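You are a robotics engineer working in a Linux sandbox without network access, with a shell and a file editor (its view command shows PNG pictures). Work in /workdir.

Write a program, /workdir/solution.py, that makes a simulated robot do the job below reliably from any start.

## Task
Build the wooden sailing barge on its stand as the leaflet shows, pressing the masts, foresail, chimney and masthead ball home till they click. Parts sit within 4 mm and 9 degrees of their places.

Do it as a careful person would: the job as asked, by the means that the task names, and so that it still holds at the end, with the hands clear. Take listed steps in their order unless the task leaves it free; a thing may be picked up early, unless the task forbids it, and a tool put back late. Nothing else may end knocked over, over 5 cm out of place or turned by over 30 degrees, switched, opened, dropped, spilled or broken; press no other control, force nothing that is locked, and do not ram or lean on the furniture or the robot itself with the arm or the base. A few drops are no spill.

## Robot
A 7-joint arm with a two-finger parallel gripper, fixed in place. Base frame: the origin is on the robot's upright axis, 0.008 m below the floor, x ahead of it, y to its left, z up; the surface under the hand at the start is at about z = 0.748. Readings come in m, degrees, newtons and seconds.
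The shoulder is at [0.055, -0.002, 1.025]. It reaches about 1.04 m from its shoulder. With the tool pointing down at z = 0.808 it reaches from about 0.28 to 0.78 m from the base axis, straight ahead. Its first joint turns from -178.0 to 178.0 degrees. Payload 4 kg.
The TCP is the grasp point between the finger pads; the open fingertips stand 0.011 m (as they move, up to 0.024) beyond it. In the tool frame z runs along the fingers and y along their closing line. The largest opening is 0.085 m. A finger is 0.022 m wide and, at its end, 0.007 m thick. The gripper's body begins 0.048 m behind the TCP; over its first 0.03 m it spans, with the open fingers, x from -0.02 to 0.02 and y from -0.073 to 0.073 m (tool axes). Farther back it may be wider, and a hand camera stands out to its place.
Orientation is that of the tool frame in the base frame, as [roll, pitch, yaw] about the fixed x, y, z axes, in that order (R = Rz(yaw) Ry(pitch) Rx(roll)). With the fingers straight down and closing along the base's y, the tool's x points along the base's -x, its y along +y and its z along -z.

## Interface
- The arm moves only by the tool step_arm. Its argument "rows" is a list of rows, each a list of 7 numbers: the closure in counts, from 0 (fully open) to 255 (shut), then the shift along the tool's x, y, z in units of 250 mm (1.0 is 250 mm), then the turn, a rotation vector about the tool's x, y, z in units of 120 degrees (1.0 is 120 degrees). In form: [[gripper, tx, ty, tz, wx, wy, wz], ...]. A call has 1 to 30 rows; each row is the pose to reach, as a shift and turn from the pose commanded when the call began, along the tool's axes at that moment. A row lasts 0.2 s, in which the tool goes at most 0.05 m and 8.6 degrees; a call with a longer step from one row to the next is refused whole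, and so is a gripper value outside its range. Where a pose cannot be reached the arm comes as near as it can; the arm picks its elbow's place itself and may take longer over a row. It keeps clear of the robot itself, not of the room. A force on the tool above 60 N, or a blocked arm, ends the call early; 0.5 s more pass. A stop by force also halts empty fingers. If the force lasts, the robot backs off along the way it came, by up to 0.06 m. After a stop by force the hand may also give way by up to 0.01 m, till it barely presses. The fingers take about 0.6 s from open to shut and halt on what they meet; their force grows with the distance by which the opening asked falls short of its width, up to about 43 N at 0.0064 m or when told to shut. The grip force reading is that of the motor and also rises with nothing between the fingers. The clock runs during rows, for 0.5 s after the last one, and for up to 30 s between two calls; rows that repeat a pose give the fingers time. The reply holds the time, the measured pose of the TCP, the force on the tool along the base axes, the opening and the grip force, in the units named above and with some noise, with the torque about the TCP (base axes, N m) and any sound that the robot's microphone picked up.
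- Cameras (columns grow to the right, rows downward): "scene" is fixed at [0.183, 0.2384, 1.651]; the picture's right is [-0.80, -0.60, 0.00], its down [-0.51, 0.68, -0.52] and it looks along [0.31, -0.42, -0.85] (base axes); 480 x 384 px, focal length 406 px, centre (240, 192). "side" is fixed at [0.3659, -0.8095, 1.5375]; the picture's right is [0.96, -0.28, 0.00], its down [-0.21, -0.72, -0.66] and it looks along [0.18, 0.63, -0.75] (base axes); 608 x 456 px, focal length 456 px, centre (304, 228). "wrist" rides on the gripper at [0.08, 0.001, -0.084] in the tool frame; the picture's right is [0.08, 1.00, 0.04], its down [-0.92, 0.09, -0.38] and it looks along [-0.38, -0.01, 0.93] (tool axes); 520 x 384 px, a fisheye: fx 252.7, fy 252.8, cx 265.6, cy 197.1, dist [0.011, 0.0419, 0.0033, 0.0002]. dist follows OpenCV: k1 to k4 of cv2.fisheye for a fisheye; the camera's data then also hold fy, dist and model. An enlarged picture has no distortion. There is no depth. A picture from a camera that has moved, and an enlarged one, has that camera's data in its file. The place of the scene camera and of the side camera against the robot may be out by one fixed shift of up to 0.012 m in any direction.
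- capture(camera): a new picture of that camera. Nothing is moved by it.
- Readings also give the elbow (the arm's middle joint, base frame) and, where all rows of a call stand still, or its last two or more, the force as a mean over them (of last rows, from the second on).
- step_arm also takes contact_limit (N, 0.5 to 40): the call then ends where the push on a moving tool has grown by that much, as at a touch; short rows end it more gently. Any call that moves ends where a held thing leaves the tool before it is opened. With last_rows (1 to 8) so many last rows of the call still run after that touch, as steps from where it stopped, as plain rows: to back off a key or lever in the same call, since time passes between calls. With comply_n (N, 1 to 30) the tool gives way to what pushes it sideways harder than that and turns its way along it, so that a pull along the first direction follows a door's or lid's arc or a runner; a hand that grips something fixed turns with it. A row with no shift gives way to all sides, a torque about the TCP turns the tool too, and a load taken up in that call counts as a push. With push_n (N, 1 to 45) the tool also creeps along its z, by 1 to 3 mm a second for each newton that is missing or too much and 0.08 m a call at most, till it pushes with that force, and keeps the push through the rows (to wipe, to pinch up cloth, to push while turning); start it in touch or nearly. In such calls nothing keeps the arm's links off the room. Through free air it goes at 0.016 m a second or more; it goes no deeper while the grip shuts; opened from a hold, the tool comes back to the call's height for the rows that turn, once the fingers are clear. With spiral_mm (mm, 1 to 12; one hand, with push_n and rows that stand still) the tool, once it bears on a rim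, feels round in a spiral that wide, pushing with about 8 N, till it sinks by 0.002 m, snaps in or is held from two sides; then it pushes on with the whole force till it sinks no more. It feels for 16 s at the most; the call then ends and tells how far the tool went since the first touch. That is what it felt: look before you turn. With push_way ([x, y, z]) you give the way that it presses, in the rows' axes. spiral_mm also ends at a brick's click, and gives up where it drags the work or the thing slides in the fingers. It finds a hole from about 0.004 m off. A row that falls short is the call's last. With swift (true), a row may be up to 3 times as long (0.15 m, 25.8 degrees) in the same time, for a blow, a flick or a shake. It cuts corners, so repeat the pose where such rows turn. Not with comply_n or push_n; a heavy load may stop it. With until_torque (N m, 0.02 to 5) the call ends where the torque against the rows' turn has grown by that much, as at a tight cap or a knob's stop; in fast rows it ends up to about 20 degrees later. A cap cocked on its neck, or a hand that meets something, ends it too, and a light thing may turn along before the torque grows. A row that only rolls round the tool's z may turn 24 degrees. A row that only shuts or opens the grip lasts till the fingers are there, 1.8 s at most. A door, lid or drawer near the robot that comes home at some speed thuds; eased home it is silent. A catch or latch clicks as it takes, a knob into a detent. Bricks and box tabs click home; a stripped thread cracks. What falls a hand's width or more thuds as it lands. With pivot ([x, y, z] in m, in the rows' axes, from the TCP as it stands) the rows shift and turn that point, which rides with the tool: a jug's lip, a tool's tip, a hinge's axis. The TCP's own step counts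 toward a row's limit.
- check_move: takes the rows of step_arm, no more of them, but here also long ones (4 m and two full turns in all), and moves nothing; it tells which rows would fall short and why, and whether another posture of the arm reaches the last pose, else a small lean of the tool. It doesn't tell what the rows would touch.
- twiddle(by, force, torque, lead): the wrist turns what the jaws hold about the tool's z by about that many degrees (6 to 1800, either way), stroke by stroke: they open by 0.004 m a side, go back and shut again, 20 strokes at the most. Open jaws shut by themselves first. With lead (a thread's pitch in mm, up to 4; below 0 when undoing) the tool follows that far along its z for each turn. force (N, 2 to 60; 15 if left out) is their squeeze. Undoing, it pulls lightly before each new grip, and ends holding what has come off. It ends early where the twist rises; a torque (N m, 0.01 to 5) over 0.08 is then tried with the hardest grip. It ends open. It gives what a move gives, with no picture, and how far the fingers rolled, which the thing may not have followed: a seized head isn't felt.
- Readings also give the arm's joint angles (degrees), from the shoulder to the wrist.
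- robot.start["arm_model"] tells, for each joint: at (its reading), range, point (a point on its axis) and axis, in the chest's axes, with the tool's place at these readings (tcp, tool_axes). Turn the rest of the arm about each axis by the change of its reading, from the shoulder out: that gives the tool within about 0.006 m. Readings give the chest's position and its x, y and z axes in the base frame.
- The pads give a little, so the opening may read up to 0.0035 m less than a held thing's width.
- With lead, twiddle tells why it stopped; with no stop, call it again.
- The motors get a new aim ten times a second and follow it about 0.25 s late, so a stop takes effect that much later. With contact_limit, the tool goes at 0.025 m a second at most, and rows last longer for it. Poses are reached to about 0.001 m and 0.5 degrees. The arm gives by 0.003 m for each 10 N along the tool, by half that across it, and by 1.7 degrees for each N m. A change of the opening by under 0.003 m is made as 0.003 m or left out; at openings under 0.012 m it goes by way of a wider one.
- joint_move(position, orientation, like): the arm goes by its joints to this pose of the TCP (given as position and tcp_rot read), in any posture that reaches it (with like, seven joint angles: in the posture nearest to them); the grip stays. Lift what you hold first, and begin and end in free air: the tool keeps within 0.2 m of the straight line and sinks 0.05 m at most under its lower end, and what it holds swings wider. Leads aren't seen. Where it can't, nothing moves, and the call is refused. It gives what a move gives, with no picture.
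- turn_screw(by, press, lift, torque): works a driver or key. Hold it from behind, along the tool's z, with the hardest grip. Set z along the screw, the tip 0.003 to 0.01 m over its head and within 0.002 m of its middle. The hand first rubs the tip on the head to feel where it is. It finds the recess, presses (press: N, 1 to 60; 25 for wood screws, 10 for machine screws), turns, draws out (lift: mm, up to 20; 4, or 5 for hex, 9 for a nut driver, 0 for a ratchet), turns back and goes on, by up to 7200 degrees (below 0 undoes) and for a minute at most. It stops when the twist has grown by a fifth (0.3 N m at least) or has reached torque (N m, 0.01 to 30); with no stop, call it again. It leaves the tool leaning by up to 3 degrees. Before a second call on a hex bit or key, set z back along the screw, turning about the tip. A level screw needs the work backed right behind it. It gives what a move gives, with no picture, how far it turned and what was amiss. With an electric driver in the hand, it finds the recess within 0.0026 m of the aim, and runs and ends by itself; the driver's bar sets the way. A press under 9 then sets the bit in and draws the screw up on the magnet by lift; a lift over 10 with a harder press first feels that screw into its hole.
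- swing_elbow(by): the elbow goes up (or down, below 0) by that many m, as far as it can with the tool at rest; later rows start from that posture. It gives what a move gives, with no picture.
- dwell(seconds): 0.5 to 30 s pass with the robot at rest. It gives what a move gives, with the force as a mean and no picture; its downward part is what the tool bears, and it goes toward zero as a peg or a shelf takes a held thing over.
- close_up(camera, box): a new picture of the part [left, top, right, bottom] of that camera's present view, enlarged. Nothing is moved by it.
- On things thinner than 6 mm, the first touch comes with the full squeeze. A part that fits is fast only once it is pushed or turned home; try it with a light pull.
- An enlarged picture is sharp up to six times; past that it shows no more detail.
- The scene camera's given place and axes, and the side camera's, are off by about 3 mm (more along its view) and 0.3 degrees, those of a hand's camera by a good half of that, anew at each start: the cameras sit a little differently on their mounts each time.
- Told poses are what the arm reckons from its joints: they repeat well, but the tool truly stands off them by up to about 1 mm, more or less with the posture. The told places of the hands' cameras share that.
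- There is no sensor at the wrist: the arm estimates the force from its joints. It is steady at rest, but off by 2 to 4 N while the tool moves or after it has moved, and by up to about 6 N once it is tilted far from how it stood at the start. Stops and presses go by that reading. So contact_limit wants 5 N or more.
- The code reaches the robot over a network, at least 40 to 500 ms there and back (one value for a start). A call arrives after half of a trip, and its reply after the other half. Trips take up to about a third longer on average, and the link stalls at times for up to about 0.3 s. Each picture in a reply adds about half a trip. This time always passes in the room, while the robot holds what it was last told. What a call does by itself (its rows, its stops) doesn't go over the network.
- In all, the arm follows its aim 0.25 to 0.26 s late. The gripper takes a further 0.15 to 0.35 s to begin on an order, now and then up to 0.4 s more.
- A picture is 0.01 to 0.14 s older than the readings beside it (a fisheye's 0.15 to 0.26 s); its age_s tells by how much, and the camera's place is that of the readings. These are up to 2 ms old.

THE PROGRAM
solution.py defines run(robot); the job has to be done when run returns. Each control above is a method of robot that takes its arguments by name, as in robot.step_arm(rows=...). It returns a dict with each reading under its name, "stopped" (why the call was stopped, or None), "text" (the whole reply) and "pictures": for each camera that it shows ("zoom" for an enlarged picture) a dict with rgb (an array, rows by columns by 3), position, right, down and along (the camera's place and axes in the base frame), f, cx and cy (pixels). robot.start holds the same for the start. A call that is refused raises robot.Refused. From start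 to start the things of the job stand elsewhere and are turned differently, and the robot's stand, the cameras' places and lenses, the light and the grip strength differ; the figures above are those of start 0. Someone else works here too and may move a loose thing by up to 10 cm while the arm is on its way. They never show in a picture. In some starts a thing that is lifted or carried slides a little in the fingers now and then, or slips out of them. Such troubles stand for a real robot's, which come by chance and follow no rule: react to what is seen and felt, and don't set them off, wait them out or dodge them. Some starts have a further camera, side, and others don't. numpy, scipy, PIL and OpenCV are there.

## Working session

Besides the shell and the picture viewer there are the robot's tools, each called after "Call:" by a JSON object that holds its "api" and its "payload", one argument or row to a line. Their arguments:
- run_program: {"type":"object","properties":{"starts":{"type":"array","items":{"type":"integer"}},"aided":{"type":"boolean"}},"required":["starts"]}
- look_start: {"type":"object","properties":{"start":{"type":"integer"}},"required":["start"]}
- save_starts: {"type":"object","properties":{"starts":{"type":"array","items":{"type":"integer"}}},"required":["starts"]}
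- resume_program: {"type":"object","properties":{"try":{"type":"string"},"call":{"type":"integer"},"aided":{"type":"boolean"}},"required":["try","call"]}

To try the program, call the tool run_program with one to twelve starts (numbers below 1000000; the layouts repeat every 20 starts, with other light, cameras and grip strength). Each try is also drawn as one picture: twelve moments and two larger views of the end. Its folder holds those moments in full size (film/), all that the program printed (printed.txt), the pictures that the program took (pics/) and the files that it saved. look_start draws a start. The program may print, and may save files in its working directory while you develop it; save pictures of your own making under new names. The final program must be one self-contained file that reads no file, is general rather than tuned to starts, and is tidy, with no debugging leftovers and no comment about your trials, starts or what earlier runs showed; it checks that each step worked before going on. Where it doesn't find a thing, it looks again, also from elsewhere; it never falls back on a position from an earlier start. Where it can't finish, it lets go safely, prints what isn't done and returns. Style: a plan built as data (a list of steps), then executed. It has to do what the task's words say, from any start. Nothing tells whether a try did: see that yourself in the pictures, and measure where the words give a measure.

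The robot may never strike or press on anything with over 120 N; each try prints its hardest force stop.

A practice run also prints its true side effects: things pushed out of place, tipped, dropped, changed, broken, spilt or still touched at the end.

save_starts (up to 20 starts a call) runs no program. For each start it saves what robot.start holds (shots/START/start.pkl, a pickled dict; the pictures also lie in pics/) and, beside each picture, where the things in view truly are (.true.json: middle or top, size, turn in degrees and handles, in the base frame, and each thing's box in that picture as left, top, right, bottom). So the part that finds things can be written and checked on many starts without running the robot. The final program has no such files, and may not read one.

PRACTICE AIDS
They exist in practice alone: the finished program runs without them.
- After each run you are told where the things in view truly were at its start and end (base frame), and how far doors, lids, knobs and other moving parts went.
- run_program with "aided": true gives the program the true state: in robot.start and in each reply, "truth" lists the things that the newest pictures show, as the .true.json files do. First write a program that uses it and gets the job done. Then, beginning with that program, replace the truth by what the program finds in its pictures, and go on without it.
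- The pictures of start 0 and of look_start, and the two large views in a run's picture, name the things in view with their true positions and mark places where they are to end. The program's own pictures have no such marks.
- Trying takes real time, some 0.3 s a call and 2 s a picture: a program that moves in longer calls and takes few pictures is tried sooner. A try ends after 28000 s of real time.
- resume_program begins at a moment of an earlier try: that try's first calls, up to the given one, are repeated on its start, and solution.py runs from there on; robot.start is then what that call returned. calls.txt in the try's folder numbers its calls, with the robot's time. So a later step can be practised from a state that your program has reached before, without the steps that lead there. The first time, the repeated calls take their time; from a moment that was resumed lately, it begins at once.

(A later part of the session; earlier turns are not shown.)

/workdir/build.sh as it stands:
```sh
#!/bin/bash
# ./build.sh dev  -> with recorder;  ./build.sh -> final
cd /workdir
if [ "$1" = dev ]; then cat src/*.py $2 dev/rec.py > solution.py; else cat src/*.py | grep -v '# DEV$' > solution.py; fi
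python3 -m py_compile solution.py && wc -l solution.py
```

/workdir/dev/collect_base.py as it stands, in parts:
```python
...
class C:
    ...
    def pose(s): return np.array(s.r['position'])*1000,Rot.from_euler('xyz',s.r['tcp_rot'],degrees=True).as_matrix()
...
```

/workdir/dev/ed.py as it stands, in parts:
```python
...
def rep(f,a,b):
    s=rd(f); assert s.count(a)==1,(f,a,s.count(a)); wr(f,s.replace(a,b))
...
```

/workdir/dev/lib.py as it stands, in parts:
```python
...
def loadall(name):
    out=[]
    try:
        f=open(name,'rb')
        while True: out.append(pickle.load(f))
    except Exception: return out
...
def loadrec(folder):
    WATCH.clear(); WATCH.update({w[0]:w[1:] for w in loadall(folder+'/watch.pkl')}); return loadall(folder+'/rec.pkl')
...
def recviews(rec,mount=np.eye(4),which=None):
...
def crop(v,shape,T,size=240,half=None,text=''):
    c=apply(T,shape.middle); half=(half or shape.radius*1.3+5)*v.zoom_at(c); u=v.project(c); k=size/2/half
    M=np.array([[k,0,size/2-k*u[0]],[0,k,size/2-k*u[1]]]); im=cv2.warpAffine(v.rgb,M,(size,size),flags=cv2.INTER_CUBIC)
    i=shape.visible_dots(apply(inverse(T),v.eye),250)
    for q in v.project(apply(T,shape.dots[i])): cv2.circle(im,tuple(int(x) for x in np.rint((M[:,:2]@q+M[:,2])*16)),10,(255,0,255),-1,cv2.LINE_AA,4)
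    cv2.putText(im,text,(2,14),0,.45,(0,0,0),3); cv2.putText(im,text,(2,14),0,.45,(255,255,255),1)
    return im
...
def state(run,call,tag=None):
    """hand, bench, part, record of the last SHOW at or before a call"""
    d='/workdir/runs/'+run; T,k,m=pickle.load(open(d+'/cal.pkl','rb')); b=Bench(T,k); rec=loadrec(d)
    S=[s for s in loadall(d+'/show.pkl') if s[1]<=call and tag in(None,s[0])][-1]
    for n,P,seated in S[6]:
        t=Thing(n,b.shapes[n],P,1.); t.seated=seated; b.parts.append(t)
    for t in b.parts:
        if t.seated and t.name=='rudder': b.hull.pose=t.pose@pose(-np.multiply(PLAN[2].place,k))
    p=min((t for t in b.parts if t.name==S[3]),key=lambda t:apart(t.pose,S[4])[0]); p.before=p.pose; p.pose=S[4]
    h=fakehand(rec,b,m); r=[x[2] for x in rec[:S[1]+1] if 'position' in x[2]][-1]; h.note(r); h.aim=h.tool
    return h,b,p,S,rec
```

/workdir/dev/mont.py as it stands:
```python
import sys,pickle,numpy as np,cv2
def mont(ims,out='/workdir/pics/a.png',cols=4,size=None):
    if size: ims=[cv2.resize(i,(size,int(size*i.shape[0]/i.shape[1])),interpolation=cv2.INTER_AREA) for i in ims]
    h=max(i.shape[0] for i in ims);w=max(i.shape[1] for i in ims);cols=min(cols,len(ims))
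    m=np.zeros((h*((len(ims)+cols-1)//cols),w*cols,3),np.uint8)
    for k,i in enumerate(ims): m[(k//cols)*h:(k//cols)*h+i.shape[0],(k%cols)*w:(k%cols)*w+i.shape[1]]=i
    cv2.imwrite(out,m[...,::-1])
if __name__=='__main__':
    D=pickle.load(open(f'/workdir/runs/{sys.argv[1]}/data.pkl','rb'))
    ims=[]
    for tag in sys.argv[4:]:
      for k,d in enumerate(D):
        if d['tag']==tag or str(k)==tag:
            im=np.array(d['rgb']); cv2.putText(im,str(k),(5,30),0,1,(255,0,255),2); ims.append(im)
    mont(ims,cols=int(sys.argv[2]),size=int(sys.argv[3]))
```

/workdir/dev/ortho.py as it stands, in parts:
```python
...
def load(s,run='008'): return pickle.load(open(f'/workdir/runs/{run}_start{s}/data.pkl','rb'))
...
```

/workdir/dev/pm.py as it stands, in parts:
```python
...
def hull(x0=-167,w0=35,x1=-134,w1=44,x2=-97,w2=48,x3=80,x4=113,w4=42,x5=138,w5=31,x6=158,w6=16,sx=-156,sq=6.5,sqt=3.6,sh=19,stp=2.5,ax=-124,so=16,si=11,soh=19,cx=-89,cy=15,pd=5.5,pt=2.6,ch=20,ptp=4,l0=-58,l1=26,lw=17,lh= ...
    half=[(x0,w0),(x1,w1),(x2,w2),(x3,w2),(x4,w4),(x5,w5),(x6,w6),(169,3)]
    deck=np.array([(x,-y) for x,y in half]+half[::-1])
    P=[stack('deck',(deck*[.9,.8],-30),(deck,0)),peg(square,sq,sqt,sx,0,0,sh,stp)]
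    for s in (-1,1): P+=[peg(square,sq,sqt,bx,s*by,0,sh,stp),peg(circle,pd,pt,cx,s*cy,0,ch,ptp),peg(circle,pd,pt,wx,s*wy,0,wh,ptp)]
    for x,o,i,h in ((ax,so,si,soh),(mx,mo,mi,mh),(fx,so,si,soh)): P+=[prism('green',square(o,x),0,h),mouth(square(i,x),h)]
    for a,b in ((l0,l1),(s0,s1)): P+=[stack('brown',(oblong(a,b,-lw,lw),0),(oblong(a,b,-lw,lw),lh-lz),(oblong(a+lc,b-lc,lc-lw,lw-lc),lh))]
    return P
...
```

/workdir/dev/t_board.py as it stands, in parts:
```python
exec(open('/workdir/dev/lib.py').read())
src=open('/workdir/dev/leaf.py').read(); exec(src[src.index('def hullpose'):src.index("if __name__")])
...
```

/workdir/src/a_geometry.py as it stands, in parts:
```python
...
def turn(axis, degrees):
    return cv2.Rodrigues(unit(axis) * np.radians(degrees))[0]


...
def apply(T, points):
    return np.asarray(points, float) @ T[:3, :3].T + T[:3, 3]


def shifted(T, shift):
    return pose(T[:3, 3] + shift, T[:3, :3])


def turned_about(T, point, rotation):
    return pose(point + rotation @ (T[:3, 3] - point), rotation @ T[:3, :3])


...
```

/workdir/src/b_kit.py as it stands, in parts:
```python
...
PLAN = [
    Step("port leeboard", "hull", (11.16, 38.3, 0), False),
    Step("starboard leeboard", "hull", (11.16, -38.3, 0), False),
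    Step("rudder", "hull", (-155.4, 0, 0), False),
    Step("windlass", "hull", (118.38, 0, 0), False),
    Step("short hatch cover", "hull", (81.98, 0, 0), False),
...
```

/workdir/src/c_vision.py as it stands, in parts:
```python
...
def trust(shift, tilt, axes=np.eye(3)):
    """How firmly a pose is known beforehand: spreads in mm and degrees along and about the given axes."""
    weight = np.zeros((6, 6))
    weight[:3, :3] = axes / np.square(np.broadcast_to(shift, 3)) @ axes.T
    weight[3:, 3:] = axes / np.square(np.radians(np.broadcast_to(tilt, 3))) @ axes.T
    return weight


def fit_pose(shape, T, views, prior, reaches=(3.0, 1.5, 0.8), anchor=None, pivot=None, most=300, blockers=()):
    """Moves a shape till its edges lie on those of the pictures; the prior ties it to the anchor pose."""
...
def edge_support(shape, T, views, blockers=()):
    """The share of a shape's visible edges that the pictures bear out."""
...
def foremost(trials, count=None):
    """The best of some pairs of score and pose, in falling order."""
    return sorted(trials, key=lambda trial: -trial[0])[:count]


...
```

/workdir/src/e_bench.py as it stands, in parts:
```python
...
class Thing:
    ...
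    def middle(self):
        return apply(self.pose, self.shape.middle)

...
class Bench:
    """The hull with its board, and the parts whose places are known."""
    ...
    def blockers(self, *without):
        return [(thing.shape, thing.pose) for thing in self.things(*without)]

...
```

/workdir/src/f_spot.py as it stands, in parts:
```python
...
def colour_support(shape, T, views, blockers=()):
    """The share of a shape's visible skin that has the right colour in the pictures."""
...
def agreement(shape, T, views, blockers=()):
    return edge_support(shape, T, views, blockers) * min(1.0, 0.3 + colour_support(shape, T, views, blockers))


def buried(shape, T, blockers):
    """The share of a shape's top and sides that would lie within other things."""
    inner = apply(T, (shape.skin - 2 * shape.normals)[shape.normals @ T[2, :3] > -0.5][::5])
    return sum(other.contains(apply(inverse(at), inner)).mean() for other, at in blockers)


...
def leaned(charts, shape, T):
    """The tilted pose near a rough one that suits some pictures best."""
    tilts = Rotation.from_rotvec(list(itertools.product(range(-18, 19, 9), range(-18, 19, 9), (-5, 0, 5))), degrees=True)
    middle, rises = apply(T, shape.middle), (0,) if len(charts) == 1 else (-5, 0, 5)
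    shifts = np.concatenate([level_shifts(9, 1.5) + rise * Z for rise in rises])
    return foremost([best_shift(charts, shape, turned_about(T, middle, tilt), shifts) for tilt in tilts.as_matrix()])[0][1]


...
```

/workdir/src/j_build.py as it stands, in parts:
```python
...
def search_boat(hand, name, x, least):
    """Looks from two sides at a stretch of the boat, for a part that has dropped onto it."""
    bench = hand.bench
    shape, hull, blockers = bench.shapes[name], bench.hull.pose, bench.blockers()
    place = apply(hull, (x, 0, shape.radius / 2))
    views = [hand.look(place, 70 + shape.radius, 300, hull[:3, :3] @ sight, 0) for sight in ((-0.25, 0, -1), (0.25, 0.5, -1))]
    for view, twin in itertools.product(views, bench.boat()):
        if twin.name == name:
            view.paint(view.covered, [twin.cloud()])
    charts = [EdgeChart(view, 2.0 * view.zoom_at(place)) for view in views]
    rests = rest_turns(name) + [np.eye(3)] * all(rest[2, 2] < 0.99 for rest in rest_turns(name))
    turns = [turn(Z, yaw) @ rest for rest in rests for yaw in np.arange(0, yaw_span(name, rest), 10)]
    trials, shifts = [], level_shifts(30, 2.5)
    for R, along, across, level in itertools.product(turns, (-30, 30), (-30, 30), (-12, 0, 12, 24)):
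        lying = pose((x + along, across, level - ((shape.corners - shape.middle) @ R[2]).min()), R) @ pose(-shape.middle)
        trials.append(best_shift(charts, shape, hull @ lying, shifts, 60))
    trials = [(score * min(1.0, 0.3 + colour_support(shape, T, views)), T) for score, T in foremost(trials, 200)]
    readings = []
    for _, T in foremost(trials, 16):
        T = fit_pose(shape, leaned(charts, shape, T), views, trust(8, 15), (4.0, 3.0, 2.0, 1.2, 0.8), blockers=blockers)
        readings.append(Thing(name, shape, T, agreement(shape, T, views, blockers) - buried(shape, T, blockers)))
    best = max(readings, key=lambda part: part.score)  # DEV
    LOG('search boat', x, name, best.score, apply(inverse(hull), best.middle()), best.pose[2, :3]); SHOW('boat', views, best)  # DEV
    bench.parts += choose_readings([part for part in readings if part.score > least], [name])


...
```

Call:
{"api": "resume_program", "payload": {
  "try": "060_start245",
  "call": 423
}}

```text
start 245: the program ran to its end; ended at 799 s after 5 calls; force stops 0; side effects: none; picture: runs/065_start245/film.png
truly, at the start (base frame, m): rudder middle [0.57, 0.086, 0.77], turned 114.0 degrees; leeboard middle [0.494, 0.097, 0.753], turned 43.0 degrees; leeboard middle [0.656, -0.365, 0.757], turned 29.0 degrees; deck cabin middle [0.533, 0.251, 0.76], turned 0.0 degrees; long hatch cover middle [0.393, -0.182, 0.754], turned 83.0 degrees; toy barrel middle [0.63, -0.005, 0.76], turned 50.0 degrees; toy barrel middle [0.494, -0.065, 0.751], turned 98.0 degrees; toy barrel middle [0.456, -0.122, 0.751], turned 122.0 degrees; toy barrel middle [0.531, -0.36, 0.751], turned -9.0 degrees; short hatch cover middle [0.541, -0.182, 0.762], turned 15.0 degrees;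 lifebuoy middle [0.6, -0.211, 0.754], turned -155.0 degrees; windlass middle [0.584, -0.462, 0.75], turned -113.0 degrees; topsail middle [0.696, 0.134, 0.762], turned 40.0 degrees; stove chimney middle [0.475, 0.196, 0.747], turned 0.0 degrees; small mast middle [0.764, 0.183, 0.799], turned -84.0 degrees; main mast middle [0.82, -0.325, 0.832], turned -84.0 degrees
truly, at the end (base frame, m): rudder middle [0.701, 0.077, 0.791], turned -84.0 degrees; leeboard middle [0.676, -0.077, 0.791], turned -84.0 degrees; leeboard middle [0.758, -0.068, 0.791], turned -84.0 degrees; deck cabin middle [0.71, -0.004, 0.813], turned -84.0 degrees; long hatch cover middle [0.717, -0.074, 0.811], turned -84.0 degrees; toy barrel middle [0.718, -0.085, 0.824], turned -35.0 degrees; toy barrel middle [0.72, -0.107, 0.824], turned 34.0 degrees; toy barrel middle [0.713, -0.041, 0.824], turned -178.0 degrees; toy barrel middle [0.716, -0.063, 0.824], turned 81.0 degrees; short hatch cover middle [0.728, -0.17, 0.811], turned 96.0 degrees; lifebuoy middle [0.728, -0.17, 0.818], turned 125.0 degrees; windlass middle [0.732, -0.205, 0.807], turned -84.0 degrees; topsail middle [0.421, -0.328, 0.754], turned 45.0 degrees; stove chimney middle [0.716, -0.019, 0.824], turned 2.0 degrees; small mast middle [0.765, 0.183, 0.799], turned -84.0 degrees; main mast middle [0.821, -0.325, 0.832], turned -84.0 degrees
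calls 5 real 15 cpu 2
```

```bash
cd /workdir && grep 'search boat' runs/065_start245/log.txt; cat > /tmp/t245.py <<'E'
exec(open('/workdir/dev/lib.py').read())
d='/workdir/runs/065_start245'; T,k,m=pickle.load(open(d+'/cal.pkl','rb')); b=Bench(T,k); rec=loadrec(d)
rec[0]=('start',{},pickle.load(open('/workdir/shots/245/start.pkl','rb')))
S=loadall(d+'/show.pkl')[-1]
for n,P,s in S[6]: b.parts.append(Thing(n,b.shapes[n],P,1.))
V=list(recviews(rec,m).values()); sh=b.shapes['chimney']; bl=b.blockers(); ims=[]
flip=turned_about(np.eye(4),sh.middle,turn(X,180))
for P in (S[4],fit_pose(sh,S[4]@flip,V,trust(8,15),(4.,3.,2.,1.2,.8),blockers=bl)):
    print([edge_support(sh,P,[v],bl) for v in V],colour_support(sh,P,V,bl),buried(sh,P,bl),apply(P,sh.middle))
    ims+=[crop(v,sh,P,330) for v in V]
mont(ims,cols=4,size=330)
E
python3 /tmp/t245.py
```

```text
search boat -110 chimney 0.33 [-71.74   5.28  28.41] [ 0.86 -0.5  -0.03]
[0.4154482106450352, 0.22956376580268772] 0.8333387009812764 0.0 [714.88 -14.97 827.97]
[0.4116233382554666, 0.2584654040614618] 0.8558579862117768 0.0 [714.53 -15.78 829.8 ]
```

View /workdir/pics/a.png

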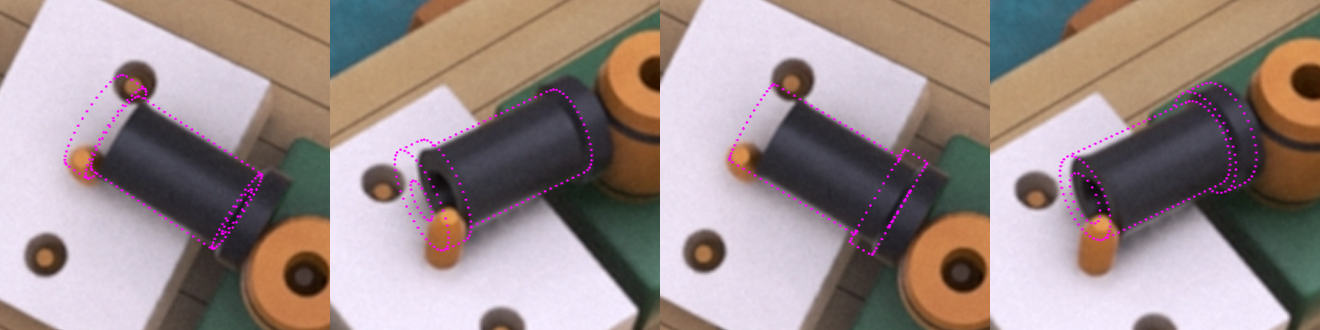

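```bash
cd /workdir && python3 - <<'E'
exec(open('/workdir/dev/ed.py').read())
rep('j_build.py','''    readings = []
    for _, T in foremost(trials, 16):
        T = fit_pose(shape, leaned(charts, shape, T), views, trust(8, 15), (4.0, 3.0, 2.0, 1.2, 0.8), blockers=blockers)
        readings.append(Thing(name, shape, T, agreement(shape, T, views, blockers) - buried(shape, T, blockers)))
''','''
    def reading(T):
        T = fit_pose(shape, T, views, trust(8, 15), (4.0, 3.0, 2.0, 1.2, 0.8), blockers=blockers)
        return Thing(name, shape, T, agreement(shape, T, views, blockers) - buried(shape, T, blockers))

    readings = [reading(leaned(charts, shape, T)) for _, T in foremost(trials, 16)]
    for part, yaw in itertools.product(sorted(readings, key=lambda part: part.score)[-2:], (0, 180)):
        T = turned_about(part.pose, part.middle(), turn(Z, yaw))
        readings += [reading(shifted(T, shift)) for shift in itertools.product((-3, 3), repeat=3)]
''')
E
cat >> /tmp/t245.py <<'E'
for t,(n,P,s) in zip(b.parts,S[6]):
    if s and n=='rudder': b.hull.pose=P@pose(-np.multiply(PLAN[2].place,k))
    if s: t.seated_by=[x for x in PLAN if x.part==n][0]
class H:
    bench=b
    def look(s,*a): s.i+=1; return V[s.i%2]
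for x in (-110,-90,-130):
    h=H(); h.i=-1; t=time.time(); search_boat(h,'chimney',x,2); print(time.time()-t)
for n in ('barrel','masthead ball','lifebuoy','topsail','rudder','windlass','short hatch cover'):
    h=H(); h.i=-1; search_boat(h,n,-110,2)
E
python3 /tmp/t245.py
```

```text
[0.4154482106450352, 0.22956376580268772] 0.8333387009812764 0.0 [714.88 -14.97 827.97]
[0.4116233382554666, 0.2584654040614618] 0.8558579862117768 0.0 [714.53 -15.78 829.8 ]
search boat -110 chimney 0.34 [-72.79   5.48  27.12] [ 0.95 -0.32 -0.02]
2.323901414871216
search boat -90 chimney 0.36 [-71.75   5.15  28.25] [ 0.98 -0.21 -0.03]
2.2872202396392822
search boat -130 chimney 0.34 [-71.32   3.21  31.73] [ 0.99  0.13 -0.  ]
2.22487735748291
search boat -110 barrel 0.23 [-137.92   -4.79   26.17] [ 0.85  0.29 -0.45]
search boat -110 masthead ball 0.13 [-122.92   -2.02   26.54] [ 0.94 -0.13 -0.33]
search boat -110 lifebuoy 0.26 [-122.73   -2.63   28.58] [0.   0.04 1.  ]
search boat -110 topsail 0.43 [-54.67 -33.17  34.32] [-0.28 -0.06  0.96]
search boat -110 rudder 0.39 [-105.15  -31.45   44.04] [ 0.84  0.01 -0.54]
search boat -110 windlass 0.08 [-116.85   -5.32   36.67] [0.04 0.93 0.35]
search boat -110 short hatch cover 0.28 [-120.1   -24.71   34.86] [ 0.96  0.27 -0.04]
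```

```bash
cd /workdir && head -7 /tmp/t245.py > /tmp/t245b.py && cat >> /tmp/t245b.py <<'E'
P0=S[4]@flip; P0=shifted(P0,np.array([716,-19,826.5])-apply(P0,sh.middle))
for vs in (V,V[:1],V[1:]):
  for reaches in ((4.,3.,2.,1.2,.8),(2,1.2,.8),(1.2,.8)):
    P=fit_pose(sh,P0,vs,trust(8,15),reaches,blockers=bl)
    print(len(vs),reaches,np.array([edge_support(sh,P,[v],bl) for v in V]),round(colour_support(sh,P,V,bl),2),round(buried(sh,P,bl),2),apply(P,sh.middle),P[:3,2])
E
python3 /tmp/t245b.py; sed -n '/^def fit_pose/,/^def /p' src/c_vision.py
```

```text
2 (4.0, 3.0, 2.0, 1.2, 0.8) [0.58 0.3 ] 0.96 0.2 [715.2  -19.55 826.44] [ 0.03 -1.   -0.06]
2 (2, 1.2, 0.8) [0.46 0.43] 0.95 0.09 [714.91 -18.3  827.55] [ 0.02 -1.   -0.06]
2 (1.2, 0.8) [0.41 0.46] 0.98 0.15 [715.12 -18.59 826.65] [ 0.03 -1.   -0.03]
1 (4.0, 3.0, 2.0, 1.2, 0.8) [0.65 0.16] 0.99 0.2 [715.14 -19.59 825.49] [ 0.04 -1.   -0.04]
1 (2, 1.2, 0.8) [0.65 0.14] 0.99 0.2 [715.06 -19.54 825.32] [ 0.03 -1.   -0.04]
1 (1.2, 0.8) [0.58 0.16] 0.95 0.44 [715.7  -18.53 817.79] [ 0.03 -1.    0.05]
1 (4.0, 3.0, 2.0, 1.2, 0.8) [0.16 0.44] 0.98 0.16 [716.07 -19.   825.13] [-0.   -1.    0.03]
1 (2, 1.2, 0.8) [0.39 0.46] 0.98 0.09 [715.13 -18.35 827.07] [ 0.02 -1.   -0.03]
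1 (1.2, 0.8) [0.44 0.43] 0.96 0.09 [714.91 -18.16 827.56] [ 0.02 -1.   -0.03]
def fit_pose(shape, T, views, prior, reaches=(3.0, 1.5, 0.8), anchor=None, pivot=None, most=300, blockers=()):
    """Moves a shape till its edges lie on those of the pictures; the prior ties it to the anchor pose."""
    anchor = T if anchor is None else anchor
    pivot = shape.middle if pivot is None else pivot
    for reach in reaches:
        matches = [(view, match_edges(shape, T, view, reach, most, blockers)) for view in views]
        for narrowing in (1.0, 0.6, 0.35):
            centre = apply(T, pivot)
            away = np.r_[centre - apply(anchor, pivot), cv2.Rodrigues(T[:3, :3] @ anchor[:3, :3].T)[0].ravel()]
            matrix, pull = prior.copy(), prior @ away
            for view, match in matches:
                if match is not None:
                    points, error, slope = edge_errors(shape, T, view, match)
                    tolerance = max(1.2, reach * narrowing * view.zoom_at(centre))
                    weight = edge_weights(match, error, tolerance) * min(1, 60 / len(error)) / tolerance
                    rows = np.c_[slope, np.cross(points - centre, slope)]
                    matrix += rows.T * weight @ rows
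                    pull += rows.T @ (weight * error)
            step = -np.linalg.solve(matrix, pull)
            T = shifted(turned_about(T, centre, cv2.Rodrigues(step[3:])[0]), step[:3])
    return T


def edge_support(shape, T, views, blockers=()):
```

```bash
cd /workdir && cp keep/src_059/j_build.py src/j_build.py && diff -r keep/src_059 src | grep -c '^[<>]'; ./build.sh dev
```

```text
39
2519 solution.py
```

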